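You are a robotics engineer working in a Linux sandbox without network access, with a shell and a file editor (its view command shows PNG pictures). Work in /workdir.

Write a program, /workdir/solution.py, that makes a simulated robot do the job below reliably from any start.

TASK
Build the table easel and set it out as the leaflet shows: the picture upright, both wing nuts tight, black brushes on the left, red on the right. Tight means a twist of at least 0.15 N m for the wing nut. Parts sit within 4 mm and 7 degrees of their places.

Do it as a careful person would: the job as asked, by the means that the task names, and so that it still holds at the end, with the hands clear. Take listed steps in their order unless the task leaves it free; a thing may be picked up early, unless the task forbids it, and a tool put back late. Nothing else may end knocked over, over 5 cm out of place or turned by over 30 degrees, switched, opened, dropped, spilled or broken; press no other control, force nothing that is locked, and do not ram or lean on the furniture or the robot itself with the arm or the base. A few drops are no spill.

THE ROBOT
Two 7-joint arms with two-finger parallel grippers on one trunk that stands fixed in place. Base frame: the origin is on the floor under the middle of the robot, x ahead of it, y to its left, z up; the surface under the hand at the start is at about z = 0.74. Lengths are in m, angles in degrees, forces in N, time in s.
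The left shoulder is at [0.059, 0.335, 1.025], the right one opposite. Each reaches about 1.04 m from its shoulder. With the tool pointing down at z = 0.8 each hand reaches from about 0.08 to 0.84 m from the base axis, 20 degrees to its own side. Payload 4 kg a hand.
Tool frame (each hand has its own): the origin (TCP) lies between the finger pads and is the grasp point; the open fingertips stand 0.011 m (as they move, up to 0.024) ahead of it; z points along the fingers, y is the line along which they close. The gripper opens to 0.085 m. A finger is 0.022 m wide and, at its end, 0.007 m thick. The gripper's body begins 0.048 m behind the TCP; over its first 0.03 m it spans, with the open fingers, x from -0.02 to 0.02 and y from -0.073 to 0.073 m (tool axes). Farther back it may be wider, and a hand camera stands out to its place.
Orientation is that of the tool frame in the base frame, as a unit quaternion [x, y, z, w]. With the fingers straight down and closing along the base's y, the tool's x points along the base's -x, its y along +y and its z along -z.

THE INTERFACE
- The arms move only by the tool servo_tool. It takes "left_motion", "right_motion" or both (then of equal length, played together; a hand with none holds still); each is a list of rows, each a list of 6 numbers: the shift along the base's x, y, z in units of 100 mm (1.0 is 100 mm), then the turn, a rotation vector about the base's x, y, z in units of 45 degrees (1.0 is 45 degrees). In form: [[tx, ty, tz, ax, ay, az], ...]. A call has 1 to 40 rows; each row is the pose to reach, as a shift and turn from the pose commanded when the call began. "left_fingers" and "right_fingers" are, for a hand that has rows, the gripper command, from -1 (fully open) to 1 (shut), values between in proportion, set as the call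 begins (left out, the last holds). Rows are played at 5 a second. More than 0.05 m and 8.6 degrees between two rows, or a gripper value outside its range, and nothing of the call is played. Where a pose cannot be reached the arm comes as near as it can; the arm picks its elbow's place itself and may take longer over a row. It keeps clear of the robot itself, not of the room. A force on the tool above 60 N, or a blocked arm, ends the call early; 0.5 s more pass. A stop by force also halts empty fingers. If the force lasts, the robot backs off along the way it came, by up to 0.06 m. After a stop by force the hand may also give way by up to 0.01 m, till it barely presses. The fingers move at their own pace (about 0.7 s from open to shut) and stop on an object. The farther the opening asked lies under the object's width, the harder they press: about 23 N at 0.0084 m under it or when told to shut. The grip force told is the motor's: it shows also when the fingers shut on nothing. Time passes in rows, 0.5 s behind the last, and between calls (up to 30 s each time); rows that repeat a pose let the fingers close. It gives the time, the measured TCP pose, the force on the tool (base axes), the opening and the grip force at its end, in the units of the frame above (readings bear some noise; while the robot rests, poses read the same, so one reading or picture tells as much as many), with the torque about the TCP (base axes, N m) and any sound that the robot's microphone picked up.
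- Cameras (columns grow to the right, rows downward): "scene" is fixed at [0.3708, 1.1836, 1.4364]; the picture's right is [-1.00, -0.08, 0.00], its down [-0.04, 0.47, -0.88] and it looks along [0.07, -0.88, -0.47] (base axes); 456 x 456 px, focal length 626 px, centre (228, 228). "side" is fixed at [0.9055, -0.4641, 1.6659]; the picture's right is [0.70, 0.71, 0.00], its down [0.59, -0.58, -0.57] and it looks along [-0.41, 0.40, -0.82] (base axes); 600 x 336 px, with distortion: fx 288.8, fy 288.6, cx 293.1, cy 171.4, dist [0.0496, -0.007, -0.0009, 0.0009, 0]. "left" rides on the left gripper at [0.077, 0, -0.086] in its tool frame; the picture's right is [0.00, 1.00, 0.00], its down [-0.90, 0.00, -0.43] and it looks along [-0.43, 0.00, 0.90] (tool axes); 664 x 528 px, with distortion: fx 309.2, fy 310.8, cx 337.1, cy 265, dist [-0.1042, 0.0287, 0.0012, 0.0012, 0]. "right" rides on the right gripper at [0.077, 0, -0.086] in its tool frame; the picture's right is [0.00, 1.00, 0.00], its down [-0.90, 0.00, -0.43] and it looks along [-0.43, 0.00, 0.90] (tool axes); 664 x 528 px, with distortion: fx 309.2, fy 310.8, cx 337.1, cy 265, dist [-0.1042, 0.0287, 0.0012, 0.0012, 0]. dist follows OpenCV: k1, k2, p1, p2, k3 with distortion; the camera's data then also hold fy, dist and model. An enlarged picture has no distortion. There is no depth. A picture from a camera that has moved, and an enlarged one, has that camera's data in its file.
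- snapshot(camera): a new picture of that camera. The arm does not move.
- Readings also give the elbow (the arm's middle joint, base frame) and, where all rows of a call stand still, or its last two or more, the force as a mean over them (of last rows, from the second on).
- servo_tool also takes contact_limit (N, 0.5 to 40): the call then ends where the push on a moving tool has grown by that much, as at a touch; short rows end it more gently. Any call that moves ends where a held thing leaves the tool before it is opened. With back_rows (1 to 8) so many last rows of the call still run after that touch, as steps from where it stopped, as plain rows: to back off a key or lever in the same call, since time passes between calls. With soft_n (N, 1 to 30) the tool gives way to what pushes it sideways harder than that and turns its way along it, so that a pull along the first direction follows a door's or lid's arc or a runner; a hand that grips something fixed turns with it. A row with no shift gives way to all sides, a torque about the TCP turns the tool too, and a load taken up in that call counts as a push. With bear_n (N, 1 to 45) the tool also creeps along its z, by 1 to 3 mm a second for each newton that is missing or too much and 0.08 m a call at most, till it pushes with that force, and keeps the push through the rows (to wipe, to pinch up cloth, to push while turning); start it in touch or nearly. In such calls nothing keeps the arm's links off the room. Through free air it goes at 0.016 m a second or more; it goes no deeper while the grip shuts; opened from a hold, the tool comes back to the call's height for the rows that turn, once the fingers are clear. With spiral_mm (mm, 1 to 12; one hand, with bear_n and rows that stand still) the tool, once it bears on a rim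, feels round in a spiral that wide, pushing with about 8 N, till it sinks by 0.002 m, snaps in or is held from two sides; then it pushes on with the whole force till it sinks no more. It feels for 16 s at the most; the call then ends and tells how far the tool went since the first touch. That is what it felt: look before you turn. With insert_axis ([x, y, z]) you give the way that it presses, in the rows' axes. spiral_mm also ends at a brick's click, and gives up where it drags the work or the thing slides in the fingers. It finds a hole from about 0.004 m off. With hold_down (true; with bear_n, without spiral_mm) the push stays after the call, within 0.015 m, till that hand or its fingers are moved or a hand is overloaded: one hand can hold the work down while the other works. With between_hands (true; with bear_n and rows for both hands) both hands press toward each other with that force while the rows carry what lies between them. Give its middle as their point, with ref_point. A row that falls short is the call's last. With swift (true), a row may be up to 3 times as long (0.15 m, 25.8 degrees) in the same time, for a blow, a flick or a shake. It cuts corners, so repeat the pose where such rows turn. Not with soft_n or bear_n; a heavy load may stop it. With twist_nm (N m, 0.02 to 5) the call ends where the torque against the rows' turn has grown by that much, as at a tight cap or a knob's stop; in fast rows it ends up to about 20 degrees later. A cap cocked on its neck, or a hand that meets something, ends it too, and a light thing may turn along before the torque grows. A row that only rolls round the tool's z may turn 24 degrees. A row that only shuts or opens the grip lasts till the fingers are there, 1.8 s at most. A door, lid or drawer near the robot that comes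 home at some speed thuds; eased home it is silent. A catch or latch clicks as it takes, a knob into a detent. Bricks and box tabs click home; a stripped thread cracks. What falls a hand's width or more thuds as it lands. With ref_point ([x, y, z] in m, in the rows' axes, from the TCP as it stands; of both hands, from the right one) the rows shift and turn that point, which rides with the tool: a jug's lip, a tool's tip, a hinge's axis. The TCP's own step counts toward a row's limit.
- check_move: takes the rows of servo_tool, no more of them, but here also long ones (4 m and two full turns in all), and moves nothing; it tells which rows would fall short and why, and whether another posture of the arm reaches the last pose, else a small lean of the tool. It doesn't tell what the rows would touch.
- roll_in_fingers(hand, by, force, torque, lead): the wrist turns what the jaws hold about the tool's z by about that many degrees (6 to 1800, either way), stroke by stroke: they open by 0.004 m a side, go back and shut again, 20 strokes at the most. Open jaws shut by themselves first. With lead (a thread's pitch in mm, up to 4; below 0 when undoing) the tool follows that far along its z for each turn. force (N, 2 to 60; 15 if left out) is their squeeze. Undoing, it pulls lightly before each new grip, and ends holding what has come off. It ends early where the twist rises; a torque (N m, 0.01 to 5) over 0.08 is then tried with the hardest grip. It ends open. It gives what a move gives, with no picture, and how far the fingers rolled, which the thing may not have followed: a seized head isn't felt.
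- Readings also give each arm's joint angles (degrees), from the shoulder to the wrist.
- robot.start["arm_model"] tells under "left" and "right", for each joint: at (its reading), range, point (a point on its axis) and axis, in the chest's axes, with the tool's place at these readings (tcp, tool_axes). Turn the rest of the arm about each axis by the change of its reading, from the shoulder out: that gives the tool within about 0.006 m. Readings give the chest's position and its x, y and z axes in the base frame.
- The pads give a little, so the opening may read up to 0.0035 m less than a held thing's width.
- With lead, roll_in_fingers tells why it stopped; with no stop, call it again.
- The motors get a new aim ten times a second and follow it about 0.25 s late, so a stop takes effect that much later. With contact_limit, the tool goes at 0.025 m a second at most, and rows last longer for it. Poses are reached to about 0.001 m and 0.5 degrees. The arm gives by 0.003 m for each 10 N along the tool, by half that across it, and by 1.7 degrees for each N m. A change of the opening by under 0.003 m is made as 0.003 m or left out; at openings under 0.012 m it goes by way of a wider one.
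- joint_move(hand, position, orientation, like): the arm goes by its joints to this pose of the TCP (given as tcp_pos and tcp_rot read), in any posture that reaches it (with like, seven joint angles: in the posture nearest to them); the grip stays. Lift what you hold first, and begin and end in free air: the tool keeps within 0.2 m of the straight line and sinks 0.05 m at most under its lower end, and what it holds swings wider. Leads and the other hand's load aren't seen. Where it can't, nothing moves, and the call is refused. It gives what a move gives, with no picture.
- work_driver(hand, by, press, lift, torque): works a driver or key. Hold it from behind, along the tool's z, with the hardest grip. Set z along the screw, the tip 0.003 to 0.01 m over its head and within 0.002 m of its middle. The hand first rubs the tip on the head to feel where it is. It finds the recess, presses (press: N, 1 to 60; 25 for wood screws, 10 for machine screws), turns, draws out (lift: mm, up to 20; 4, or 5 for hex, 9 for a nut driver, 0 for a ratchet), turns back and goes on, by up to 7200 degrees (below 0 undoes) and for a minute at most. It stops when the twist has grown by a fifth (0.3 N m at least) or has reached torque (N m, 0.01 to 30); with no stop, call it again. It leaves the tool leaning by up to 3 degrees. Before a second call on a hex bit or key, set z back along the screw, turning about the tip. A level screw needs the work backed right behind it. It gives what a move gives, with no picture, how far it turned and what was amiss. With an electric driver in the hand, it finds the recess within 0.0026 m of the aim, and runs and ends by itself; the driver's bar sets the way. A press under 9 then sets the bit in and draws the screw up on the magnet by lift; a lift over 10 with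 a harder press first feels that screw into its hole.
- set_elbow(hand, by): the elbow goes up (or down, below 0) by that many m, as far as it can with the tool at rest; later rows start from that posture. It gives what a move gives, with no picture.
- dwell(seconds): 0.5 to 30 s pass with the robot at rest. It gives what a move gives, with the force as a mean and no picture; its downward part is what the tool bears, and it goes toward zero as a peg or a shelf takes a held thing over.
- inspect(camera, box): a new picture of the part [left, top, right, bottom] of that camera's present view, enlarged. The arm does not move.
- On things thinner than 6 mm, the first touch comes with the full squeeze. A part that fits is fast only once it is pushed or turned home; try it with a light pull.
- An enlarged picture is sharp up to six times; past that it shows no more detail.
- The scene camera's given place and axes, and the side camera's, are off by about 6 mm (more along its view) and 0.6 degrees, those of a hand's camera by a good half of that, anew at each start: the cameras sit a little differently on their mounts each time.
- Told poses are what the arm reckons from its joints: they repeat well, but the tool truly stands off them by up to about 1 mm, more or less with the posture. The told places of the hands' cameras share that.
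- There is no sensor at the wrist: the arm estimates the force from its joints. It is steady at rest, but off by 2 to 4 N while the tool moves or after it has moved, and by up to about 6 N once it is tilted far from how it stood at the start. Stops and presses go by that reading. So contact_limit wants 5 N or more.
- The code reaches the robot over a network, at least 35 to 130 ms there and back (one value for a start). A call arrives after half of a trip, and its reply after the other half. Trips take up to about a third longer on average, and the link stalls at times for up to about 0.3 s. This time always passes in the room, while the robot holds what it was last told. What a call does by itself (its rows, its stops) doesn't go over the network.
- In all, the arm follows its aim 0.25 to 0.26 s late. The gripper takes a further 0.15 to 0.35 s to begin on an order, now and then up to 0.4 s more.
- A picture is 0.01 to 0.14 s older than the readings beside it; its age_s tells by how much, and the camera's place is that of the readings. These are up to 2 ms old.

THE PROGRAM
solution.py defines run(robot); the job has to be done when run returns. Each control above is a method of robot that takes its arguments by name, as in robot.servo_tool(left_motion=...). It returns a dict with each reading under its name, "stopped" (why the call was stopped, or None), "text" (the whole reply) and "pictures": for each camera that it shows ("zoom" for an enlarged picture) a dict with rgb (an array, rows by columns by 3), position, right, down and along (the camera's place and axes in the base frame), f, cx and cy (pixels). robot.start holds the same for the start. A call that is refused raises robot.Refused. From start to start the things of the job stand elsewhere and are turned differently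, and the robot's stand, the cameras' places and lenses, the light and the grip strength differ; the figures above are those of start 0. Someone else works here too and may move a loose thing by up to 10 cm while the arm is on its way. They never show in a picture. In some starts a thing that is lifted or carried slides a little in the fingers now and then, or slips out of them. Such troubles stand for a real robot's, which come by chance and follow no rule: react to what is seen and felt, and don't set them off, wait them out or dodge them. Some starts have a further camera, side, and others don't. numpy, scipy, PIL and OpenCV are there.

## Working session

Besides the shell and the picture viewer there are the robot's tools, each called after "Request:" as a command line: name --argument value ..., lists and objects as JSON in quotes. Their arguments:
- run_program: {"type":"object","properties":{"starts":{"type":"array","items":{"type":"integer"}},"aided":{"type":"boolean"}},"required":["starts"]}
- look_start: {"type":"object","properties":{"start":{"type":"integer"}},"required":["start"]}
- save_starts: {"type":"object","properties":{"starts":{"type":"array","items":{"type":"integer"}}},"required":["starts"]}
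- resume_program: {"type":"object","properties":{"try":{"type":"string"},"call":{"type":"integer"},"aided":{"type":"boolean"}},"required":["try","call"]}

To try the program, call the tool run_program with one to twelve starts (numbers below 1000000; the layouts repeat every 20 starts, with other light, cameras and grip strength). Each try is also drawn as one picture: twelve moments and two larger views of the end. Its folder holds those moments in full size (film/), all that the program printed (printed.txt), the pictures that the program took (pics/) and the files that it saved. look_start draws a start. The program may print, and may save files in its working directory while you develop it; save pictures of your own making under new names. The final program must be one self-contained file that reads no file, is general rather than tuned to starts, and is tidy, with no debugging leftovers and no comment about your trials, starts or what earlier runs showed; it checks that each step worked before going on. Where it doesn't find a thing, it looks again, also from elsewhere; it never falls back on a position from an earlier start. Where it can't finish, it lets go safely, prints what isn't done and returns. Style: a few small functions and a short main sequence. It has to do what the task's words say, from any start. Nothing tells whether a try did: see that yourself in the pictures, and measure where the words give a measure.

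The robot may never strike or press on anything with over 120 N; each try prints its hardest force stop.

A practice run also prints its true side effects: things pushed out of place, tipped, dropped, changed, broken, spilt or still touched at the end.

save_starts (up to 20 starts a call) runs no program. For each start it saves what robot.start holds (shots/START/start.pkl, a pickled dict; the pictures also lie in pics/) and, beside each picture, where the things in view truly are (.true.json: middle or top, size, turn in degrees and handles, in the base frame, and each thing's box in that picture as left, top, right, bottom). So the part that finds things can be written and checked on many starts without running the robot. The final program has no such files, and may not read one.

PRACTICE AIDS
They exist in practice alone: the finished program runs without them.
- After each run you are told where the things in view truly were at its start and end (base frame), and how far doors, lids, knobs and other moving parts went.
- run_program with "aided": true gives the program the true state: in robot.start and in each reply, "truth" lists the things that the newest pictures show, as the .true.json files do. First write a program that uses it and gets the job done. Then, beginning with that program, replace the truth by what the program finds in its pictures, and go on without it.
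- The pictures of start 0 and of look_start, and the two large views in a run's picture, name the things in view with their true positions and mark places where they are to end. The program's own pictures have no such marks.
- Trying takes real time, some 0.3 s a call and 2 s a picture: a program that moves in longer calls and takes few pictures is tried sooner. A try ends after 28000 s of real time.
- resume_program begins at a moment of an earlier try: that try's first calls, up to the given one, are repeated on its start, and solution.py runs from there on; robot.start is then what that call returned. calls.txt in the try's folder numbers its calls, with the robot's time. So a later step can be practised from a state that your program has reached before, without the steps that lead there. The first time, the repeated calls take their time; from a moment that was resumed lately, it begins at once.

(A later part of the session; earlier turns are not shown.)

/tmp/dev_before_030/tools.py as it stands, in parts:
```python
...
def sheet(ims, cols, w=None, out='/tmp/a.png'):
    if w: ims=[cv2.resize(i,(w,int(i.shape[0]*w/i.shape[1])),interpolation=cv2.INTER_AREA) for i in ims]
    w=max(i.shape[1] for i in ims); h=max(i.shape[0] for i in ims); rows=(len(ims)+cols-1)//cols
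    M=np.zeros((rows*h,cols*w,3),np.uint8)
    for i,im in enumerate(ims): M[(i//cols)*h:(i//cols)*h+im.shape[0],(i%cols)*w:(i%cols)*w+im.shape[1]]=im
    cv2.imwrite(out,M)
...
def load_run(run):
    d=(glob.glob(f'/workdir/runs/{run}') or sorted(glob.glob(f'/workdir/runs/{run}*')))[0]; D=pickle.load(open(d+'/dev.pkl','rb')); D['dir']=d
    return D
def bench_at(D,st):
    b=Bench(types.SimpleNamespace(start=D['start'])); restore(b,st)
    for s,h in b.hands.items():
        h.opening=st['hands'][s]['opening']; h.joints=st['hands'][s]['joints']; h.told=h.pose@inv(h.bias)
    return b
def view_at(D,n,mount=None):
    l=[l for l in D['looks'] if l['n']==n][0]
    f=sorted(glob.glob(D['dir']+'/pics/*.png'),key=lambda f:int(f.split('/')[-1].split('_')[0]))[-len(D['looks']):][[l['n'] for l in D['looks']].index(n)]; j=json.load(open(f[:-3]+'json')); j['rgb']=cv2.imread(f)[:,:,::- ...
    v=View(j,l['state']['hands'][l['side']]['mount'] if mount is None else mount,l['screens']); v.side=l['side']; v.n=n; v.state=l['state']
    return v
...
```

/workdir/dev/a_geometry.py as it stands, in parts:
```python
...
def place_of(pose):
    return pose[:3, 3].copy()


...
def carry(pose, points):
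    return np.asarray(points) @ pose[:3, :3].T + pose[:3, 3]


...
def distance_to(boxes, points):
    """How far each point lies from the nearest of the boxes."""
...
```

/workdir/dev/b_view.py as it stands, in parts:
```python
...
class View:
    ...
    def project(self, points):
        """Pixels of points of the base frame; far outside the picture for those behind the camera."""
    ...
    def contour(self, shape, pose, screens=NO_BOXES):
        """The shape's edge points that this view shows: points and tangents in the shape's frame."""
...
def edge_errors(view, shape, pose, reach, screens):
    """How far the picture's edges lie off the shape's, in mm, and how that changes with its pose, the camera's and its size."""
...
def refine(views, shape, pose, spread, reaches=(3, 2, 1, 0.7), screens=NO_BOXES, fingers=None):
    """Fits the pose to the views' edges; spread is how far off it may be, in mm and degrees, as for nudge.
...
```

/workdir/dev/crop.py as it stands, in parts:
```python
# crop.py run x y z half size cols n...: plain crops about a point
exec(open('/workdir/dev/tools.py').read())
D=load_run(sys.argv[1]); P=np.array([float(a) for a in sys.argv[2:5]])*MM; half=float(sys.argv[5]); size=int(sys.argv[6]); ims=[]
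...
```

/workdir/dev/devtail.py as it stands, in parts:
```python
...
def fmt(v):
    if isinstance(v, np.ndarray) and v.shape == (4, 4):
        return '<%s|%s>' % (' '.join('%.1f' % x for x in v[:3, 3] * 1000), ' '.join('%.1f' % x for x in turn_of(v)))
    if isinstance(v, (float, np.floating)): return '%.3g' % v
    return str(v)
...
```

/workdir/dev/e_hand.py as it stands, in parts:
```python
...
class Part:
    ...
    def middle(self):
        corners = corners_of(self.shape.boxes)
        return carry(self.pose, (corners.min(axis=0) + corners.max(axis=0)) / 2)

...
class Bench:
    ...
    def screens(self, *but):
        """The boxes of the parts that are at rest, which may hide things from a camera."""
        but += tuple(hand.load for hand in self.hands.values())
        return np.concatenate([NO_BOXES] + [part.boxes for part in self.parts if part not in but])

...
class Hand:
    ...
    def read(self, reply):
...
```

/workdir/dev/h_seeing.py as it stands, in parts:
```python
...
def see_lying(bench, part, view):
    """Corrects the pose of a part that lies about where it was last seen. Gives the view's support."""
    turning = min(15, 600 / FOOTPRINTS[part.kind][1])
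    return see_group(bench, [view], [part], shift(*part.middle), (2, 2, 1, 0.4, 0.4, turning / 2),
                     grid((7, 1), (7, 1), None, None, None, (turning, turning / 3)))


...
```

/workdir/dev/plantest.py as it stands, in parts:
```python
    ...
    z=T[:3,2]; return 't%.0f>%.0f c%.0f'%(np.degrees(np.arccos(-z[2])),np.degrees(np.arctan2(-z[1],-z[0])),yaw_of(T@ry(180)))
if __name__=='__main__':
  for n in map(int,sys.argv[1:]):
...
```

```bash
cd /workdir; for s in 42 45 49 54 55; do echo == $s; grep -E "group nut|recognise nut|held nut|gripped|  nut <|seated2 nut" runs/032_start$s/log.txt | awk -F'[][ ]' '$2>400' | grep -E "group nut|recognise nut" | sed 's/ [0-9]*s\]/]/; s/  */ /g' | cut -c1-135 | head -40; done
```

```text
== 42
[507] recognise nut <476.0 -348.0 740.0|0.0 0.0 45.0> <476.3 -349.4 746.3|-2.7 -4.0 -179.8> 0.751 0.238 [0.75 0.75 0.58 0.35 0.3 0.36 0
[510] group nut 1 inf <-0.1 0.5 0.0|0.0 0.1 0.9> 0.776
[718] recognise nut <422.0 -550.0 740.0|0.0 0.0 0.0> <418.1 -541.0 748.4|61.7 77.0 -61.9> 0.894 0.469 [0.35 0.35 0.34 0.87 0.89 0.89 0.
[724] group nut 1 inf <-0.2 0.1 -0.1|-0.0 -0.1 0.3> 0.917
[744] group nut 1 inf <-0.4 0.5 0.1|0.0 0.0 2.4> 0.58
[747] group nut 1 inf <0.0 0.4 -0.1|-0.0 0.0 2.0> 0.602
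[752] recognise nut <505.0 -388.1 740.0|0.0 0.0 0.0> <505.7 -388.3 745.9|-1.2 -1.0 92.3> 0.712 0.356 [0.71 0.71 0.66 0.36 0.32 0.34 0.2
[755] group nut 1 inf <-0.3 0.1 0.1|0.0 0.0 0.1> 0.591
[758] group nut 1 inf <-0.6 -0.2 0.0|-0.1 -0.0 1.9> 0.663
[763] recognise nut <505.2 -388.2 740.0|0.0 0.0 0.0> <503.8 -388.3 744.4|-3.2 4.2 -87.5> 0.769 0.199 [0.76 0.77 0.59 0.43 0.32 0.29 0.3
[769] group nut 1 inf <0.9 0.0 -0.3|-0.0 0.0 0.1> 0.773
[794] group nut 1 inf <1.0 0.1 -0.3|-0.0 -0.0 0.0> 0.824
[834] recognise nut <719.5 -146.6 740.0|0.0 0.0 0.0> <706.0 -160.1 758.0|0.0 0.0 0.0> 0 0 [0. 0. 0. 0. 0. 0. 0. 0. 0. 0. 0. 0.]
[847] recognise nut <610.0 -206.0 740.0|0.0 0.0 0.0> <604.3 -203.2 759.3|4.8 -0.5 31.8> 0.32 0.451 [0.21 0.23 0.32 0.17 0.19 0.18 0.22 
[853] recognise nut <586.0 10.0 740.0|0.0 0.0 0.0> <579.6 23.1 752.4|-4.8 -3.3 -132.4> 0.394 0.415 [0.29 0.27 0.39 0.18 0.27 0.16 0.33 
[868] recognise nut <888.0 -428.0 740.0|0.0 0.0 45.0> <897.0 -407.2 747.9|52.4 87.7 -84.0> 0.606 0.12 [0.48 0.48 0.49 0.48 0.61 0.56 0.
[873] recognise nut <540.0 -4.0 740.0|0.0 0.0 0.0> <547.7 -13.7 771.5|-65.3 134.4 22.4> 0.429 0.451 [0.31 0.31 0.35 0.28 0.28 0.24 0.18
[889] recognise nut <898.0 -558.0 740.0|0.0 0.0 0.0> <884.7 -550.6 740.4|-4.2 -5.2 177.8> 0.504 0.145 [0.48 0.5 0.42 0.43 0.32 0.4 0.45
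[900] recognise nut <888.0 -438.0 740.0|0.0 0.0 0.0> <901.3 -454.5 748.4|-75.3 80.8 94.0> 0.581 0.21 [0.51 0.52 0.44 0.48 0.46 0.47 0.4
[905] recognise nut <894.0 -496.0 740.0|0.0 0.0 0.0> <897.1 -490.8 751.9|46.3 119.8 -30.3> 0.504 0.196 [0.42 0.43 0.39 0.41 0.39 0.45 0
[918] recognise nut <882.0 -226.0 740.0|0.0 0.0 0.0> <895.4 -217.6 739.4|2.4 0.0 166.5> 0.661 0.0329 [0.65 0.66 0.57 0.58 0.51 0.56 0.4
[931] recognise nut <894.0 -410.0 740.0|0.0 0.0 0.0> <896.9 -420.0 736.2|-5.7 -1.9 159.8> 0.652 0.157 [0.6 0.6 0.65 0.51 0.47 0.44 0.4 
[936] recognise nut <886.0 -460.0 740.0|0.0 0.0 0.0> <895.6 -461.2 750.3|-65.4 120.2 35.5> 0.469 0.118 [0.44 0.46 0.37 0.43 0.45 0.37 0
[946] recognise nut <566.0 -232.0 740.0|0.0 0.0 0.0> <567.1 -236.2 773.7|-56.7 129.6 11.7> 0.398 0.317 [0.3 0.3 0.29 0.21 0.29 0.32 0.3
[949] group nut 1 inf <-0.2 -1.2 0.1|0.0 0.0 -0.1> 0.477
[954] recognise nut <896.3 -420.1 740.0|0.0 0.0 0.0> <893.3 -410.9 749.8|50.3 101.0 -65.5> 0.565 0.105 [0.44 0.44 0.45 0.52 0.43 0.57 0
[973] recognise nut <884.0 -440.0 740.0|0.0 0.0 0.0> <894.4 -443.5 747.3|-33.3 95.2 60.7> 0.576 0.15 [0.45 0.44 0.49 0.46 0.47 0.52 0.5
[978] recognise nut <884.0 -560.0 740.0|0.0 0.0 0.0> <876.1 -548.2 746.1|32.5 91.0 -10.9> 0.478 0.0561 [0.42 0.44 0.39 0.37 0.39 0.44 0
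[983] recognise nut <884.0 -496.0 740.0|0.0 0.0 0.0> <882.1 -502.9 756.2|2.3 129.7 -0.1> 0.53 0.199 [0.41 0.41 0.47 0.41 0.39 0.35 0.43
[988] recognise nut <784.0 -614.0 740.0|0.0 0.0 45.0> <793.6 -624.1 748.7|-19.6 134.1 -2.6> 0.291 0.000384 [0.23 0.19 0.26 0.22 0.23 0.
[1001] recognise nut <754.0 -784.0 740.0|0.0 0.0 0.0> <751.5 -782.3 739.4|0.7 13.8 75.5> 0.435 0.026 [0.37 0.35 0.43 0.36 0.27 0.29 0.2
[1006] recognise nut <884.0 -438.0 740.0|0.0 0.0 0.0> <902.2 -455.8 749.4|-78.8 86.1 88.5> 0.587 0.176 [0.47 0.45 0.51 0.44 0.45 0.42 0
[1011] recognise nut <894.0 -558.0 740.0|0.0 0.0 0.0> <897.1 -553.6 747.4|44.3 89.7 -74.8> 0.489 0.237 [0.4 0.41 0.4 0.42 0.49 0.37 0.4
[1016] recognise nut <886.0 -498.0 740.0|0.0 0.0 0.0> <894.5 -484.2 748.4|38.1 94.0 -63.3> 0.481 0.199 [0.4 0.38 0.43 0.41 0.48 0.43 0.
[1036] recognise nut <854.0 -772.0 740.0|0.0 0.0 0.0> <872.3 -773.0 737.8|24.8 -1.3 -178.1> 0.455 0.103 [0.44 0.46 0.42 0.34 0.34 0.37 
[1041] recognise nut <828.0 -776.0 740.0|0.0 0.0 0.0> <840.5 -767.2 737.3|-17.0 14.7 101.3> 0.42 0.076 [0.32 0.32 0.42 0.31 0.32 0.27 0
[1053] recognise nut <886.0 -410.0 740.0|0.0 0.0 0.0> <896.7 -409.3 748.6|55.0 92.9 -80.3> 0.615 0.0971 [0.5 0.5 0.51 0.56 0.48 0.61 0.
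[1066] recognise nut <708.0 -784.0 740.0|0.0 0.0 0.0> <711.9 -806.6 751.2|-69.7 108.8 36.1> 0.383 0.0699 [0.36 0.36 0.32 0.34 0.26 0.28
[1076] recognise nut <748.0 -784.0 740.0|0.0 0.0 0.0> <747.9 -783.3 740.6|-12.5 11.9 90.4> 0.498 0.0503 [0.5 0.49 0.34 0.34 0.33 0.32 0
[1086] recognise nut <730.0 -640.0 740.0|0.0 0.0 0.0> <738.0 -642.1 747.3|83.2 52.9 -65.1> 0.322 0.00038 [0.31 0.31 0.25 0.27 0.22 0.19
== 45
[509] recognise nut <328.0 -280.0 740.0|0.0 0.0 0.0> <336.5 -288.4 754.0|-92.6 68.3 102.0> 0.902 0.141 [0.44 0.39 0.39 0.84 0.49 0.45 0
[518] group nut 1 inf <-0.1 0.2 -0.2|-0.0 0.0 0.7> 0.84
[539] group nut 1 inf <-0.5 -0.2 -0.1|-0.1 -0.0 0.1> 0.867
[753] recognise nut <272.0 -212.0 740.0|0.0 0.0 0.0> <268.3 -222.8 747.7|-57.7 67.7 28.5> 0.872 0.198 [0.48 0.42 0.39 0.86 0.47 0.87 0.
[756] group nut 1 inf <-0.1 -0.1 0.0|-0.0 0.1 -0.1> 0.936
[774] group nut 1 inf <1.7 7.8 0.1|0.1 0.0 1.6> 0.871
[786] group nut 1 inf <1.2 -1.6 0.1|-0.0 0.0 3.9> 0.157
[791] recognise nut <355.8 -209.3 740.0|0.0 0.0 0.0> <347.1 -227.8 747.5|3.7 -6.1 -172.5> 0.63 0.193 [0.62 0.63 0.43 0.39 0.32 0.32 0.2
[809] recognise nut <350.0 -228.0 740.0|0.0 0.0 0.0> <346.5 -228.4 746.7|1.7 3.6 174.3> 0.735 0.208 [0.73 0.73 0.73 0.45 0.39 0.37 0.48
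[814] recognise nut <480.0 -534.0 740.0|0.0 0.0 45.0> <496.4 -532.2 738.8|-0.3 -0.5 -117.1> 0.335 0.000132 [0.33 0.33 0.23 0.2 0.22 0.2
[819] recognise nut <504.0 -526.0 740.0|0.0 0.0 45.0> <486.7 -533.5 742.8|-6.5 5.5 62.6> 0.398 5.28e-05 [0.39 0.4 0.34 0.37 0.24 0.3 0.
[829] recognise nut <236.0 -416.0 740.0|0.0 0.0 45.0> <228.7 -410.4 743.0|7.0 2.1 -121.2> 0.32 0.0441 [0.29 0.32 0.22 0.28 0.29 0.31 0.
[832] group nut 1 inf <-0.5 0.6 0.0|0.0 0.1 0.6> 0.808
[841] group nut 1 inf <-0.5 0.2 -0.0|0.0 0.0 -1.2> 0.0248
[846] recognise nut <346.2 -227.5 740.0|0.0 0.0 0.0> <358.4 -213.4 744.0|-2.9 9.1 101.0> 0.247 0.00362 [0.13 0.13 0.25 0.15 0.17 0.12 0
[859] recognise nut <348.0 -280.0 740.0|0.0 0.0 0.0> <347.2 -278.9 746.0|-1.2 -0.1 170.5> 0.735 0.177 [0.67 0.65 0.73 0.39 0.44 0.39 0.
[869] recognise nut <712.0 -350.0 740.0|0.0 0.0 0.0> <714.3 -357.5 740.8|-1.8 2.1 -92.5> 0.436 0.299 [0.42 0.44 0.35 0.39 0.37 0.38 0.4
[879] recognise nut <702.0 -416.0 740.0|0.0 0.0 0.0> <697.2 -405.8 746.4|12.2 82.8 19.3> 0.495 0.132 [0.43 0.42 0.45 0.45 0.48 0.38 0.4
[884] recognise nut <700.0 -264.0 740.0|0.0 0.0 0.0> <706.4 -268.9 736.6|-8.7 -7.4 11.3> 0.682 0.173 [0.68 0.67 0.53 0.51 0.49 0.47 0.4
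[887] group nut 1 inf <-0.2 0.1 -0.2|0.0 -0.0 0.1> 0.818
== 49
[481] recognise nut <592.0 -380.0 740.0|0.0 0.0 0.0> <589.4 -392.1 753.5|-29.0 92.9 53.8> 0.881 0.116 [0.43 0.41 0.44 0.54 0.56 0.62 0.
[484] group nut 1 inf <-0.1 0.4 -0.2|-0.1 0.0 0.4> 0.9
[502] group nut 1 inf <-0.3 1.0 -0.1|-0.0 -0.1 -4.5> 0.84
[519] group nut 1 inf <0.3 0.5 0.0|-0.0 0.0 1.7> 0.776
[752] recognise nut <466.0 -314.0 740.0|0.0 0.0 0.0> <469.9 -307.4 751.9|104.1 56.7 -101.2> 0.883 0.285 [0.38 0.35 0.39 0.86 0.87 0.87 
[755] group nut 1 inf <-0.7 -0.3 -0.0|0.0 0.1 2.2> 0.743
[764] group nut 1 inf <0.2 0.5 0.0|0.0 -0.0 1.7> 0.0556
[769] recognise nut <453.9 -314.5 740.0|0.0 0.0 0.0> <445.4 -305.4 756.8|-39.8 103.4 62.9> 0.407 0.0353 [0.3 0.31 0.28 0.27 0.31 0.3 0.
[782] recognise nut <460.0 -288.0 740.0|0.0 0.0 0.0> <451.1 -292.5 754.7|-61.3 109.0 34.5> 0.772 0.0711 [0.44 0.44 0.41 0.52 0.77 0.47 
[787] recognise nut <848.0 -316.0 740.0|0.0 0.0 0.0> <860.6 -307.8 748.3|60.4 92.4 -80.1> 0.609 0.201 [0.45 0.47 0.46 0.42 0.61 0.58 0.
[792] recognise nut <852.0 -394.0 740.0|0.0 0.0 0.0> <856.5 -393.8 748.8|-50.7 84.5 78.3> 0.467 0.206 [0.39 0.39 0.37 0.43 0.39 0.45 0.
[800] recognise nut <854.0 -126.0 740.0|0.0 0.0 0.0> <864.4 -116.9 750.4|8.2 100.1 -46.5> 0.568 0.0236 [0.56 0.54 0.56 0.47 0.57 0.45 0
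[818] recognise nut <460.0 -286.0 740.0|0.0 0.0 0.0> <451.8 -292.4 757.7|-63.5 112.2 35.2> 0.751 0.0753 [0.51 0.48 0.54 0.7 0.51 0.43 0
[831] recognise nut <832.0 -434.0 740.0|0.0 0.0 0.0> <848.4 -439.8 750.6|-48.3 133.5 19.1> 0.511 0.214 [0.42 0.42 0.43 0.45 0.43 0.47 0
[846] recognise nut <850.0 -340.0 740.0|0.0 0.0 0.0> <861.1 -321.0 749.9|60.5 85.4 -80.3> 0.632 0.185 [0.51 0.53 0.47 0.53 0.52 0.63 0.
[851] recognise nut <858.0 -388.0 740.0|0.0 0.0 0.0> <857.4 -373.2 748.9|59.9 82.6 -67.4> 0.507 0.166 [0.47 0.48 0.41 0.51 0.43 0.42 0.
[867] recognise nut <436.0 -96.0 740.0|0.0 0.0 0.0> <441.4 -103.4 748.6|-83.4 69.0 87.9> 0.29 6.39e-05 [0.22 0.22 0.28 0.19 0.2 0.26 0.
[878] recognise nut <858.0 -132.0 740.0|0.0 0.0 45.0> <863.4 -124.2 751.9|-1.4 124.6 4.6> 0.67 0.0268 [0.61 0.54 0.56 0.32 0.54 0.49 0.
[883] recognise nut <458.0 -84.0 740.0|0.0 0.0 0.0> <460.9 -71.3 753.3|118.9 -5.1 -96.6> 0.378 6.65e-06 [0.29 0.29 0.28 0.25 0.32 0.22 
[901] recognise nut <836.0 -466.0 740.0|0.0 0.0 0.0> <842.4 -453.6 743.0|76.7 63.6 -44.9> 0.44 0.0628 [0.36 0.37 0.33 0.37 0.39 0.38 0.
[911] recognise nut <772.0 -516.0 740.0|0.0 0.0 45.0> <781.7 -513.8 737.2|-9.8 -11.3 101.9> 0.295 0.000226 [0.23 0.25 0.3 0.25 0.25 0.1
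[916] recognise nut <734.0 -544.0 740.0|0.0 0.0 0.0> <746.4 -537.6 740.7|-11.1 -0.3 -18.0> 0.476 0.000156 [0.48 0.44 0.42 0.32 0.31 0.3
[929] recognise nut <646.0 -506.0 740.0|0.0 0.0 0.0> <640.2 -519.2 754.7|-58.3 116.5 21.7> 0.273 0.000124 [0.23 0.2 0.24 0.23 0.2 0.24 
[934] recognise nut <624.0 -494.0 740.0|0.0 0.0 0.0> <637.1 -502.3 745.4|-8.4 -4.3 28.4> 0.313 8.29e-05 [0.3 0.31 0.27 0.24 0.25 0.26 0
[944] recognise nut <386.0 -240.0 740.0|0.0 0.0 45.0> <370.0 -238.6 744.3|-8.1 97.3 -5.1> 0.283 0.0971 [0.21 0.22 0.23 0.28 0.24 0.21 0
[954] recognise nut <388.0 -284.0 740.0|0.0 0.0 45.0> <380.9 -279.8 744.8|-54.7 85.1 84.9> 0.266 0.0909 [0.25 0.23 0.24 0.25 0.16 0.18 
[973] recognise nut <844.0 -448.0 740.0|0.0 0.0 0.0> <846.9 -436.8 748.3|-15.1 121.9 6.1> 0.52 0.149 [0.49 0.48 0.39 0.41 0.36 0.49 0.4
[986] recognise nut <850.0 -334.0 740.0|0.0 0.0 0.0> <867.0 -324.5 740.9|-13.2 -6.8 167.6> 0.649 0.179 [0.65 0.64 0.48 0.49 0.63 0.56 0
[989] group nut 1 inf <0.9 -1.2 0.0|0.0 -0.0 0.2> 0.592
[994] recognise nut <865.6 -325.1 740.0|0.0 0.0 0.0> <864.5 -335.0 745.3|-8.7 87.9 20.1> 0.552 0.238 [0.42 0.43 0.46 0.47 0.41 0.55 0.4
[1007] recognise nut <850.0 -334.0 740.0|0.0 0.0 0.0> <860.9 -321.9 750.5|61.1 84.3 -81.1> 0.646 0.181 [0.54 0.54 0.46 0.65 0.54 0.48 0
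[1012] recognise nut <846.0 -450.0 740.0|0.0 0.0 0.0> <849.2 -471.2 748.7|-46.9 84.2 51.3> 0.496 0.155 [0.48 0.45 0.34 0.45 0.45 0.34 0
[1022] recognise nut <752.0 -540.0 740.0|0.0 0.0 45.0> <748.9 -551.0 742.0|-8.0 16.0 -178.2> 0.371 0.000234 [0.28 0.26 0.37 0.26 0.26 0
[1033] recognise nut <848.0 -390.0 740.0|0.0 0.0 0.0> <858.8 -376.0 736.7|-2.2 -1.9 91.1> 0.495 0.177 [0.5 0.44 0.47 0.45 0.41 0.38 0.3
[1036] group nut 1 inf <-0.2 0.2 -0.2|-0.0 0.1 -0.6> 0.486
[1041] recognise nut <860.9 -330.4 740.0|0.0 0.0 0.0> <866.5 -327.3 740.9|-11.5 -5.1 -4.3> 0.583 0.23 [0.56 0.55 0.58 0.56 0.52 0.53 0.
[1054] recognise nut <850.0 -334.0 740.0|0.0 0.0 0.0> <861.8 -343.0 746.4|-61.0 81.4 88.0> 0.545 0.187 [0.5 0.54 0.5 0.43 0.46 0.41 0.4
[1065] recognise nut <848.0 -452.0 740.0|0.0 0.0 0.0> <856.9 -459.2 751.4|-59.4 109.3 41.2> 0.461 0.275 [0.33 0.34 0.4 0.36 0.4 0.33 0.
[1070] recognise nut <850.0 -390.0 740.0|0.0 0.0 0.0> <856.8 -373.5 748.3|54.7 84.0 -67.0> 0.469 0.139 [0.46 0.45 0.39 0.47 0.44 0.35 0
[1075] recognise nut <850.0 -308.0 740.0|0.0 0.0 0.0> <853.3 -318.4 742.0|8.9 -1.8 -26.9> 0.598 0.168 [0.6 0.57 0.52 0.41 0.5 0.58 0.51
== 54
[747] recognise nut <326.0 -108.0 740.0|0.0 0.0 0.0> <322.5 -117.1 754.1|-35.6 95.4 56.6> 0.869 0.183 [0.5 0.5 0.35 0.84 0.85 0.61 0.85
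[750] group nut 1 inf <-0.2 -0.1 -0.1|0.1 0.1 0.5> 0.706
[769] group nut 1 inf <0.2 -0.2 -0.1|-0.0 0.0 1.8> 0.776
[1054] recognise nut <352.0 -344.0 740.0|0.0 0.0 0.0> <347.1 -352.0 748.3|-51.1 85.0 50.6> 0.895 0.323 [0.39 0.38 0.35 0.88 0.89 0.4 0.
[1059] group nut 1 inf <0.2 0.3 -0.1|0.0 -0.0 0.6> 0.933
[1079] group nut 1 inf <0.0 0.9 -0.1|-0.0 -0.0 -3.2> 0.735
== 55
[507] recognise nut <204.0 -326.0 740.0|0.0 0.0 0.0> <198.2 -323.8 746.9|0.4 92.6 -2.5> 0.784 0.249 [0.35 0.39 0.38 0.72 0.72 0.78 0.78
[514] group nut 1 inf <-0.9 -0.1 0.3|-0.0 -0.1 0.7> 0.782
[530] group nut 1 inf <2.5 2.0 0.1|0.0 -0.0 6.7> 0.632
[539] group nut 1 inf <0.0 0.0 0.0|0.0 0.0 0.0> 0
[544] recognise nut <572.2 -48.2 740.0|0.0 0.0 0.0> <585.7 -40.7 740.0|0.0 0.0 180.0> 0 0.000272 [0. 0. 0. 0. 0. 0. 0. 0. 0. 0. 0. 0.]
[557] recognise nut <658.0 -372.0 740.0|0.0 0.0 0.0> <651.8 -373.9 735.2|-0.2 -3.2 151.0> 0.439 0.101 [0.4 0.39 0.44 0.35 0.32 0.38 0.3
[567] recognise nut <678.0 -288.0 740.0|0.0 0.0 0.0> <678.6 -287.4 749.4|25.3 119.4 -32.9> 0.556 0.199 [0.45 0.43 0.56 0.52 0.46 0.48 0
[572] recognise nut <668.0 -324.0 740.0|0.0 0.0 0.0> <664.7 -319.8 753.1|-28.5 128.1 29.2> 0.598 0.201 [0.57 0.52 0.5 0.51 0.5 0.51 0.5
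[577] recognise nut <688.0 -222.0 740.0|0.0 0.0 0.0> <685.5 -217.2 739.3|6.2 0.7 14.3> 0.582 0.0285 [0.54 0.54 0.58 0.5 0.4 0.46 0.56 0
[604] recognise nut <524.0 -98.0 740.0|0.0 0.0 0.0> <530.8 -105.4 750.3|-127.5 63.9 68.6> 0.851 0 [0.41 0.41 0.4 0.45 0.27 0.46 0.44 0.
[609] recognise nut <672.0 -308.0 740.0|0.0 0.0 0.0> <676.7 -310.8 738.3|-1.5 0.6 165.6> 0.648 0.138 [0.59 0.59 0.65 0.53 0.54 0.43 0.4
[614] recognise nut <660.0 -378.0 740.0|0.0 0.0 0.0> <666.9 -386.9 738.8|2.4 5.5 167.1> 0.528 0.175 [0.37 0.35 0.53 0.37 0.32 0.33 0.39
[624] recognise nut <700.0 -120.0 740.0|0.0 0.0 0.0> <713.3 -114.3 741.7|3.7 5.9 160.2> 0.606 0.0336 [0.55 0.55 0.61 0.46 0.47 0.51 0.4
[627] group nut 1 inf <-0.0 0.1 -0.0|-0.0 0.0 -2.4> 0.705
[632] recognise nut <676.5 -310.7 740.0|0.0 0.0 0.0> <685.7 -309.4 740.6|-0.0 0.1 -49.0> 0.531 0.244 [0.48 0.47 0.53 0.46 0.5 0.48 0.42
[645] recognise nut <668.0 -318.0 740.0|0.0 0.0 0.0> <676.9 -310.4 739.1|-1.6 2.7 165.1> 0.629 0.167 [0.63 0.62 0.44 0.48 0.46 0.5 0.45
[650] recognise nut <648.0 -430.0 740.0|0.0 0.0 0.0> <646.2 -444.7 746.7|-56.8 71.4 43.9> 0.479 0.164 [0.33 0.33 0.41 0.48 0.37 0.36 0.
[655] recognise nut <546.0 -594.0 740.0|0.0 0.0 0.0> <544.0 -605.3 741.7|7.1 8.2 26.6> 0.391 0.000249 [0.31 0.31 0.39 0.29 0.26 0.28 0.
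[660] recognise nut <672.0 -292.0 740.0|0.0 0.0 0.0> <675.5 -297.3 741.4|4.3 3.8 1.6> 0.537 0.248 [0.54 0.52 0.52 0.41 0.47 0.5 0.41 0.
[673] recognise nut <668.0 -318.0 740.0|0.0 0.0 0.0> <677.9 -308.3 739.2|-3.0 14.7 163.0> 0.714 0.152 [0.71 0.7 0.57 0.55 0.43 0.57 0.5
[683] recognise nut <642.0 -434.0 740.0|0.0 0.0 0.0> <642.3 -420.9 739.0|16.5 -4.6 -3.3> 0.451 0.0931 [0.38 0.39 0.45 0.35 0.4 0.37 0.3
[693] recognise nut <672.0 -292.0 740.0|0.0 0.0 0.0> <677.7 -308.8 738.4|-1.1 10.4 163.8> 0.638 0.184 [0.6 0.6 0.64 0.54 0.5 0.45 0.47 
[703] recognise nut <656.0 -370.0 740.0|0.0 0.0 0.0> <662.7 -354.7 752.7|81.3 64.5 -46.4> 0.451 0.142 [0.42 0.41 0.36 0.44 0.42 0.38 0.
[706] group nut 1 inf <-0.8 -0.6 -0.1|0.0 0.0 0.9> 0.642
[711] recognise nut <677.8 -306.8 740.0|0.0 0.0 0.0> <679.1 -304.5 738.7|11.9 -4.3 -24.2> 0.66 0.155 [0.65 0.66 0.66 0.54 0.55 0.52 0.5
[714] group nut 1 inf <-0.1 0.3 -0.0|0.0 0.1 -0.0> 0.639
[719] recognise nut <678.1 -306.1 740.0|0.0 0.0 0.0> <677.3 -306.1 740.8|-2.6 10.9 163.3> 0.633 0.152 [0.63 0.63 0.6 0.5 0.49 0.45 0.47
[737] recognise nut <526.0 -102.0 740.0|0.0 0.0 0.0> <530.9 -105.2 750.6|-127.9 64.1 68.4> 0.86 0 [0.45 0.49 0.48 0.4 0.48 0.5 0.46 0.4
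[747] recognise nut <668.0 -316.0 740.0|0.0 0.0 0.0> <678.5 -305.2 740.9|7.5 -1.7 -16.7> 0.685 0.156 [0.68 0.69 0.61 0.48 0.45 0.48 0.5
[757] recognise nut <644.0 -432.0 740.0|0.0 0.0 0.0> <650.2 -424.2 746.8|57.0 86.9 -88.6> 0.444 0.227 [0.41 0.43 0.44 0.33 0.32 0.44 0.
[767] recognise nut <554.0 -574.0 740.0|0.0 0.0 0.0> <536.0 -584.0 748.3|16.5 121.9 -8.3> 0.329 0.000243 [0.26 0.28 0.3 0.27 0.27 0.23 
[770] group nut 1 inf <-0.4 -0.5 0.0|-0.0 -0.0 0.1> 0.674
[775] recognise nut <678.1 -306.3 740.0|0.0 0.0 0.0> <677.6 -304.7 739.9|-1.4 8.5 163.1> 0.657 0.143 [0.66 0.63 0.57 0.5 0.54 0.44 0.47
[778] group nut 1 inf <0.1 -0.2 -0.0|-0.0 -0.0 0.4> 0.565
[783] recognise nut <677.6 -303.8 740.0|0.0 0.0 0.0> <678.1 -305.1 740.7|11.8 -0.9 -14.7> 0.659 0.13 [0.65 0.66 0.6 0.55 0.49 0.55 0.48
[786] group nut 1 inf <0.3 0.9 -0.0|0.0 0.0 -0.1> 0.631
[791] recognise nut <677.8 -306.8 740.0|0.0 0.0 0.0> <670.6 -318.8 742.3|15.2 8.6 164.4> 0.658 0.237 [0.66 0.65 0.58 0.52 0.45 0.4 0.41
[794] group nut 1 inf <-0.1 0.4 -0.0|-0.0 0.0 -3.4> 0.504
[799] recognise nut <672.2 -318.1 740.0|0.0 0.0 0.0> <678.1 -304.1 740.9|12.4 0.7 -14.5> 0.679 0.136 [0.68 0.68 0.51 0.4 0.35 0.45 0.55
[802] group nut 1 inf <0.1 0.6 0.1|-0.0 -0.1 -0.4> 0.626
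```

```bash
cd /workdir; sed -n 95,244p dev/a_geometry.py
```

```text
def around(pose, radius):
    return carry(pose, radius * np.r_[np.eye(3), -np.eye(3)])


def unit(vectors):
    vectors = np.asarray(vectors, float)
    return vectors / np.maximum(np.linalg.norm(vectors, axis=-1, keepdims=True), 1e-12)


def wrap(angle):
    return (angle + 180.0) % 360.0 - 180.0


class Shape:
    """A part as the cameras and the planner know it, given in mm: sharp edges, rods and solid boxes."""

    def __init__(self, pitch=4.0):
        self.pitch = pitch
        self.edges = np.zeros((0, 4, 3))    # point, tangent, and the normals of the two faces that meet there
        self.soft = np.zeros(0, bool)       # rounded edges, which show only as an outline
        self.rods = []
        self.boxes = NO_BOXES

    def edge(self, a, b, face, other=None, frame=np.eye(4), count=None):
        a, b = np.array(a, float), np.array(b, float)
        count = count or int(np.clip(np.linalg.norm(b - a) / self.pitch, 3, 24))
        points = (a + np.outer((np.arange(count) + 1) / (count + 1), b - a)) * MM
        return self._add(points, unit(b - a), face, face if other is None else other, frame)

    def outline(self, corners, face=Z, frame=np.eye(4), count=None):
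        for a, b in zip(corners, list(corners[1:]) + [corners[0]]):
            self.edge(a, b, face, frame=frame, count=count)
        return self

    def square(self, x, y, z, side, frame=np.eye(4)):
        h = side / 2
        corners = [(x - h, y - h, z), (x + h, y - h, z), (x + h, y + h, z), (x - h, y + h, z)]
        return self.outline(corners, frame=frame, count=7)

    def ring(self, x, y, z, radius, face=Z, frame=np.eye(4), count=20, wall=False, soft=False):
        angle = (np.arange(count) + 0.5) * 2 * np.pi / count
        out = np.c_[np.cos(angle), np.sin(angle), 0 * angle]
        face = out if face is None else face
        return self._add((out * radius + (x, y, z)) * MM, np.cross(Z, out), face, out if wall or soft else face, frame, soft)

    def rod(self, a, b, radius, end_radius=None, count=10):
        steps = (np.arange(count) + 0.5) / count
        a, b = np.array(a, float), np.array(b, float)
        radii = radius + steps * ((end_radius or radius) - radius)
        self.rods.append(((a + np.outer(steps, b - a)) * MM, unit(b - a), radii * MM))
        return self

    def solid(self, low, high, frame=np.eye(4)):
        low, high = np.array(low, float) * MM, np.array(high, float) * MM
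        self.boxes = np.concatenate([self.boxes, [frame @ shift(*(low + high) / 2) @ np.diag([*(high - low) / 2, 1])]])
        return self

    def block(self, low, high, frame=np.eye(4), foot=False):
        """A solid box with its edges; those of its underside only with foot."""
        ends = np.array([low, high], float)
        for along in range(3):
            i, j = (along + 1) % 3, (along + 2) % 3
            for side_i, side_j in ((0, 0), (0, 1), (1, 0), (1, 1)):
                a = ends[0].copy()
                a[i], a[j] = ends[side_i, i], ends[side_j, j]
                b = a.copy()
                b[along] = ends[1, along]
                if foot or b[2] > ends[0, 2]:
                    faces = np.eye(3)[i] * (2 * side_i - 1), np.eye(3)[j] * (2 * side_j - 1)
                    self.edge(a, b, *faces, frame=frame)
        return self.solid(low, high, frame)

    def include(self, other, frame):
        """Takes in another shape that stands at that pose."""
        self._add(*other.edges.transpose(1, 0, 2), frame, other.soft)
        self.rods += [(carry(frame, middles), frame[:3, :3] @ axis, radii) for middles, axis, radii in other.rods]
        self.boxes = np.concatenate([self.boxes, frame @ other.boxes])
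        return self

    def within(self, radius):
        """Leaves out the edges and rods that are farther than that from the origin."""
        near = np.linalg.norm(self.edges[:, 0], axis=1) < radius
        self.edges, self.soft = self.edges[near], self.soft[near]
        self.rods = [rod for rod in self.rods if np.linalg.norm(rod[0], axis=1).min() < radius]
        return self

    def _add(self, points, tangent, face, other, frame, soft=False):
        rows = np.stack([np.broadcast_to(v, points.shape) for v in (points, tangent, face, other)], 1)
        rows = rows @ frame[:3, :3].T
        rows[:, 0] += frame[:3, 3]
        self.edges = np.concatenate([self.edges, rows])
        self.soft = np.concatenate([self.soft, np.broadcast_to(soft, len(rows))])
        return self

    def contour(self, eye):
        """Points and tangents of the edges and rod outlines, and which of them face an eye at that place."""
        points, tangents = [self.edges[:, 0]], [self.edges[:, 1]]
        sight = unit(eye - points[0])
        faces = np.einsum('ij,ikj->ik', sight, self.edges[:, 2:]) > 0.08
        facing = [faces.any(axis=1) & ~(self.soft & faces.all(axis=1))]
        for middles, axis, radii in self.rods:
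            sight = eye - middles
            sight -= np.outer(sight @ axis, axis)
            sine = np.minimum(radii / np.maximum(np.linalg.norm(sight, axis=1), 1e-9), 1)[:, None]
            for side in (-1, 1):
                out = unit(sight) * sine + side * np.cross(axis, unit(sight)) * np.sqrt(1 - sine ** 2)
                points.append(middles + out * radii[:, None])
                tangents.append(np.broadcast_to(axis, middles.shape))
                facing.append(sine[:, 0] < 0.5)
        return np.concatenate(points), np.concatenate(tangents), np.concatenate(facing)


def corners_of(boxes):
    cube = np.array([(x, y, z, 1) for x in (-1, 1) for y in (-1, 1) for z in (-1, 1)])
    return np.einsum('mij,nj->mni', boxes[:, :3], cube).reshape(-1, 3)


def hidden(eye, points, boxes):
    """Which of the points lie behind one of the boxes, seen from the eye."""
    local = inv(boxes)
    start = (local[:, :3, :3] @ eye + local[:, :3, 3])[:, :, None]
    way = local[:, :3, :3] @ (points - eye).T
    way[np.abs(way) < 1e-9] = 1e-9
    half = 1 - 0.3 * MM / np.linalg.norm(boxes[:, :3, :3], axis=1)[:, :, None]
    middle, width = -start / way, half / np.abs(way)
    enter, leave = (middle - width).max(axis=1), (middle + width).min(axis=1)
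    return ((enter < leave) & (enter > 0) & (enter < 0.995)).any(axis=0)


def clearance(some, others, enough=0.03):
    """The least gap between two sets of boxes, below 0 where they overlap, and no more than enough."""
    reach = [np.abs(boxes[:, :3, :3]).sum(axis=2) for boxes in (some, others)]
    between = others[None, :, :3, 3] - some[:, None, :3, 3]
    i, j = np.nonzero((np.abs(between) < reach[0][:, None] + reach[1][None] + enough).all(axis=2))
    a, b = some[i, :3, :3].transpose(0, 2, 1), others[j, :3, :3].transpose(0, 2, 1)
    axes = unit(np.concatenate([a, b, np.cross(a[:, :, None], b[:, None]).reshape(-1, 9, 3) + 1e-11], axis=1))
    widths = np.abs(axes @ np.concatenate([a, b], axis=1).transpose(0, 2, 1)).sum(axis=2)
    return (np.abs(np.einsum('nkj,nj->nk', axes, between[i, j])) - widths).max(axis=1).min(initial=enough)


def distance_to(boxes, points):
    """How far each point lies from the nearest of the boxes."""
    nearest = np.full(len(points), np.inf)
    for box in boxes:
        half = np.linalg.norm(box[:3, :3], axis=0)
        outside = np.maximum(np.abs((points - box[:3, 3]) @ (box[:3, :3] / half)) - half, 0)
        nearest = np.minimum(nearest, np.linalg.norm(outside, axis=1))
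    return nearest
```

```bash
cd /workdir; cat > /tmp/n1.py <<'E'
exec(open('/workdir/dev/tools.py').read())
trace=lambda *a:0
def pic(run,n,pose,half=26,size=300,overlay=True):
    D=RUNS.setdefault(run,None) or load_run(run); RUNS[run]=D
    v=view_at(D,n); b=bench_at(D,v.state); sh=SHAPES['nut']
    if pose is None:
        ns=[p for p in b.all('nut') if p.seat is None]; pose=ns[0].pose
    pose,s=refine([v],sh,pose,(2,2,1,1,1,5))
    P=carry(pose,0.009*Z); c=v.project(P[None])[0]; r=half*MM*v.focal[0]/np.linalg.norm(P-place_of(v.pose)); k=size/(2*r)
    im=cv2.warpAffine(np.ascontiguousarray(v.rgb[:,:,::-1]),np.array([[k,0,size/2-c[0]*k],[0,k,size/2-c[1]*k]]),(size,size),flags=cv2.INTER_CUBIC)
    plain=im.copy()
    pts,t=v.contour(sh,pose); e,sl,noise,seen=edge_errors(v,sh,pose,0.7,NO_BOXES); ok=seen&(abs(e)<0.25+1.5*noise)
    for (u,w),o in zip((v.project(carry(pose,pts))-c)*k+size/2,ok): cv2.circle(im,(int(u*16),int(w*16)),24,(0,255,0) if o else (255,0,255),-1,cv2.LINE_AA,4)
    cv2.putText(im,'%s %d %.2f'%(run[-2:],n,s),(4,14),0,.5,(0,255,255),1)
    return [plain,im]
RUNS={}
if __name__=='__main__':
  ims=[]
  for run,n in [('032_start42',510),('032_start42',744),('032_start42',755),('032_start45',832),('032_start54',1079),('032_start55',530)]: ims+=pic(run,n,None)
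  sheet(ims,4)
E
python3 /tmp/n1.py
```

```text
(no output)
```

View /tmp/a.png

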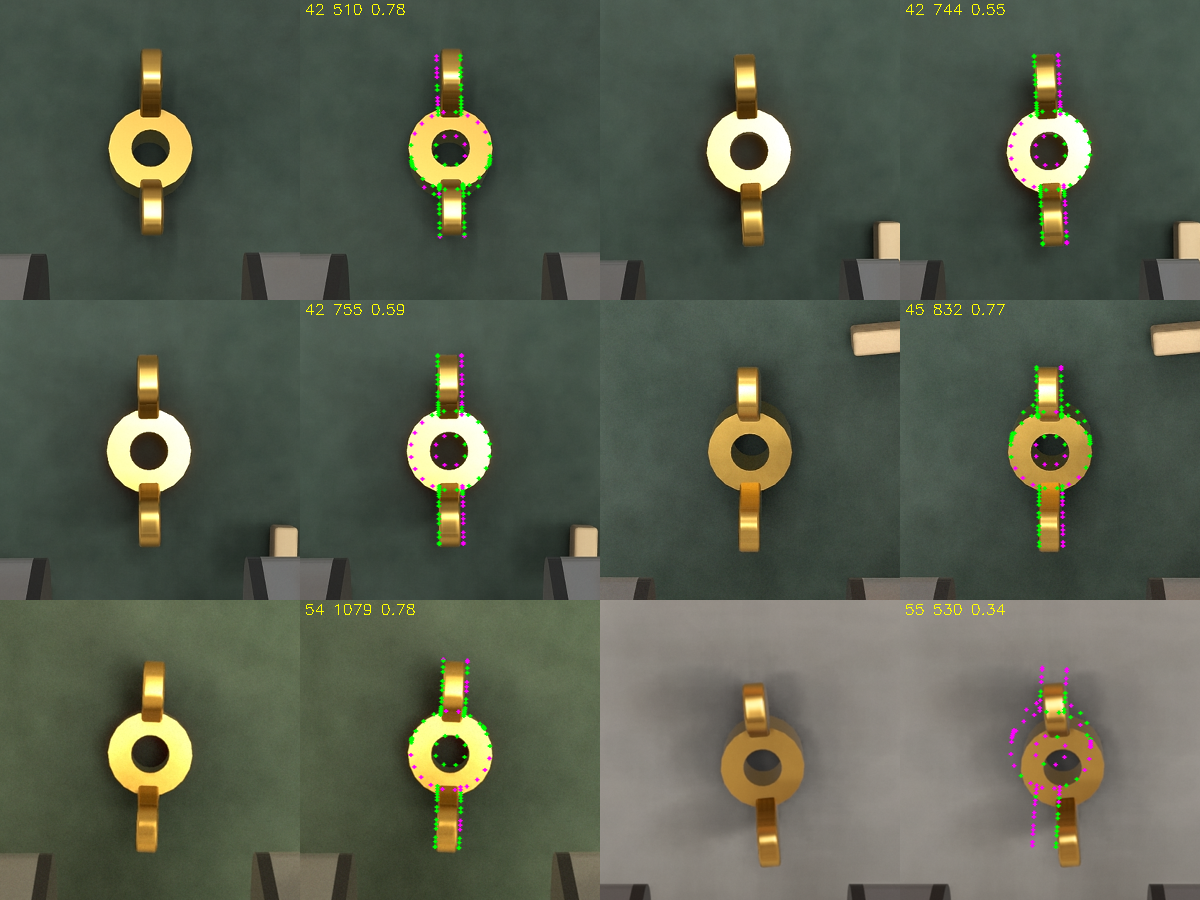

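```bash
cd /workdir; cat > /tmp/n2.py <<'E'
exec(open('/workdir/dev/tools.py').read())
trace=lambda *a:0
import re
data=[]
for d in sorted(glob.glob('runs/03[02]_start*')):
    log=open(d+'/log.txt').read()
    hits=[(int(m[1]),float(m[2])) for m in re.finditer(r'\[(\d+) \d+s\]   group nut 1 inf <[^>]*> ([\d.]+)',log)]
    if not hits: continue
    D=load_run(d.split('/')[1]); L=[l['n'] for l in D['looks']]
    for n,s in hits:
        if s<0.55 or n not in L: continue
        v=view_at(D,n); b=bench_at(D,v.state); ns=[p for p in b.all('nut') if p.seat is None]
        if not ns: continue
        p=min(ns,key=lambda p:np.linalg.norm(v.project(p.middle[None])[0]-np.array(v.size)/2))
        if p.middle[0]>0.62: continue
        s2=see_lying(b,p,v)
        scr=np.concatenate([v.screens,b.screens(p)]); scr=scr[distance_to(scr,p.middle[None])[0]>-1] if 0 else scr
        print(d[5:],n,s,round(s2,2),fmt(p.pose),flush=True)
        v.state=None; data.append((d[5:],n,v,p.pose,b.screens(p)))
pickle.dump([(r,n,dict(rgb=v.rgb,f=v.focal[0],fy=v.focal[1],cx=v.centre[0]+.5,cy=v.centre[1]+.5,dist=v.dist,position=v.told[:3,3],right=v.told[:3,0],down=v.told[:3,1],along=v.told[:3,2]),v.mount,v.screens,p,s) for r,n,v,p,s in data],open('/tmp/nutviews.pkl','wb'))
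E
time python3 /tmp/n2.py | cut -c1-90
```

```text
030_start32 583 0.757 0.79 <459.6 -639.9 747.9|113.1 33.3 -101.9>
030_start32 608 0.816 0.76 <279.8 -441.2 746.0|-0.0 0.0 87.6>
030_start32 830 0.726 0.84 <225.8 -362.6 753.1|27.7 88.3 -45.3>
030_start32 846 0.667 0.58 <567.6 -223.8 746.9|113.1 48.8 -122.8>
030_start32 880 0.905 0.92 <564.9 -195.5 747.9|-93.3 69.6 102.9>
030_start32 901 0.865 0.86 <565.2 -208.8 747.1|-59.3 83.0 83.1>
030_start32 919 0.69 0.77 <565.2 -200.9 739.8|-0.0 -0.0 125.0>
030_start34 470 0.864 0.87 <324.1 -117.4 753.8|-33.9 92.7 57.5>
030_start34 509 0.958 0.94 <312.6 -132.1 754.1|103.5 61.1 -111.4>
030_start34 546 0.916 0.92 <306.6 -108.4 757.3|-64.9 111.8 33.6>
030_start34 568 0.947 0.93 <317.0 -101.1 753.9|-68.8 67.6 40.7>
030_start38 461 0.962 0.94 <371.7 -247.2 752.8|32.2 94.4 -56.1>
030_start38 494 0.757 0.78 <427.0 -158.5 747.3|37.6 86.9 -11.4>
030_start38 515 0.714 0.55 <396.6 29.9 740.1|0.0 -0.0 123.7>
030_start38 732 0.853 0.87 <380.8 -397.2 754.2|91.1 55.4 -78.2>
030_start38 756 0.942 0.91 <418.1 -276.0 753.4|-17.7 91.7 46.7>
030_start38 781 0.714 0.78 <501.5 -30.3 758.6|-0.0 0.0 31.7>
030_start41 510 0.964 0.96 <360.8 -414.8 747.7|50.9 90.6 -47.2>
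030_start41 549 0.942 0.95 <387.9 -464.7 746.9|-2.0 95.3 29.7>
030_start41 573 0.762 0.79 <396.2 -274.7 746.2|-0.0 0.0 124.1>
030_start41 800 0.903 0.95 <307.9 -218.7 747.8|0.9 91.7 1.0>
030_start41 817 0.775 0.83 <440.0 40.4 758.5|-0.1 0.0 88.2>
032_start42 510 0.776 0.78 <476.2 -348.9 746.4|-2.8 -4.0 -178.9>
032_start42 724 0.917 0.92 <417.9 -540.9 748.2|61.5 77.0 -61.6>
032_start42 744 0.58 0.58 <505.0 -388.1 746.2|0.0 -0.0 92.4>
032_start42 747 0.602 0.6 <505.4 -388.2 746.0|0.0 0.0 92.0>
032_start42 755 0.591 0.59 <505.4 -388.2 746.1|-1.2 -1.0 92.4>
032_start42 758 0.663 0.66 <505.0 -388.5 746.0|-1.2 -1.0 94.2>
032_start42 769 0.773 0.77 <504.7 -388.3 744.1|-3.2 4.2 -87.4>
032_start42 794 0.824 0.82 <461.4 -118.5 739.7|-0.0 0.0 60.0>
032_start45 518 0.84 0.84 <336.5 -288.2 753.8|-93.2 68.0 102.5>
032_start45 539 0.867 0.87 <339.1 -367.0 746.0|-0.1 0.0 120.1>
032_start45 756 0.936 0.94 <268.2 -222.9 747.8|-57.7 67.8 28.4>
032_start45 774 0.871 0.87 <348.6 -213.7 753.2|-38.5 81.5 10.0>
032_start45 832 0.808 0.81 <346.0 -227.8 746.7|1.8 3.6 174.9>
032_start45 887 0.818 0.82 <347.0 -278.8 745.8|-1.3 -0.1 170.6>
032_start49 484 0.9 0.9 <589.4 -391.7 753.3|-29.4 92.9 54.1>
032_start49 502 0.84 0.84 <472.5 -224.0 752.9|-55.4 84.4 79.8>
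032_start49 519 0.776 0.78 <473.8 -215.5 746.0|0.1 0.0 151.7>
032_start49 755 0.743 0.74 <469.1 -307.5 751.9|102.3 58.3 -100.0>
032_start49 1091 0.852 0.85 <451.9 -292.0 758.0|-62.8 111.6 33.6>
032_start49 1122 0.816 0.82 <477.4 -217.8 753.9|-63.6 82.9 82.6>
032_start49 1156 0.841 0.84 <469.6 -242.5 757.8|119.0 70.6 -60.9>
032_start49 1185 0.848 0.85 <472.3 -220.1 754.0|-31.9 88.3 3.3>
032_start49 1247 0.705 0.7 <450.7 -230.8 746.9|-1.0 2.7 -72.7>
032_start54 750 0.706 0.71 <322.4 -117.3 754.0|-36.0 95.3 57.1>
032_start54 769 0.776 0.78 <341.2 -40.3 739.9|-0.0 0.0 121.8>
032_start54 1059 0.933 0.93 <347.3 -351.8 748.2|-51.5 84.8 51.1>
032_start54 1079 0.735 0.73 <341.0 -234.2 746.0|-0.1 0.0 116.8>
032_start55 514 0.782 0.78 <197.3 -324.0 747.2|-0.2 92.5 -2.0>
032_start55 530 0.632 0.63 <593.6 -83.7 740.1|0.0 -0.0 96.7>
032_start55 896 0.988 0.99 <339.5 -465.2 746.4|12.6 85.1 28.3>
032_start55 931 0.833 0.83 <569.8 -161.7 747.4|57.9 86.9 -77.4>
032_start55 956 0.694 0.69 <289.6 -339.7 746.0|0.0 -0.0 87.8>
real	0m10.635s
user	0m8.995s
sys	0m1.820s
```

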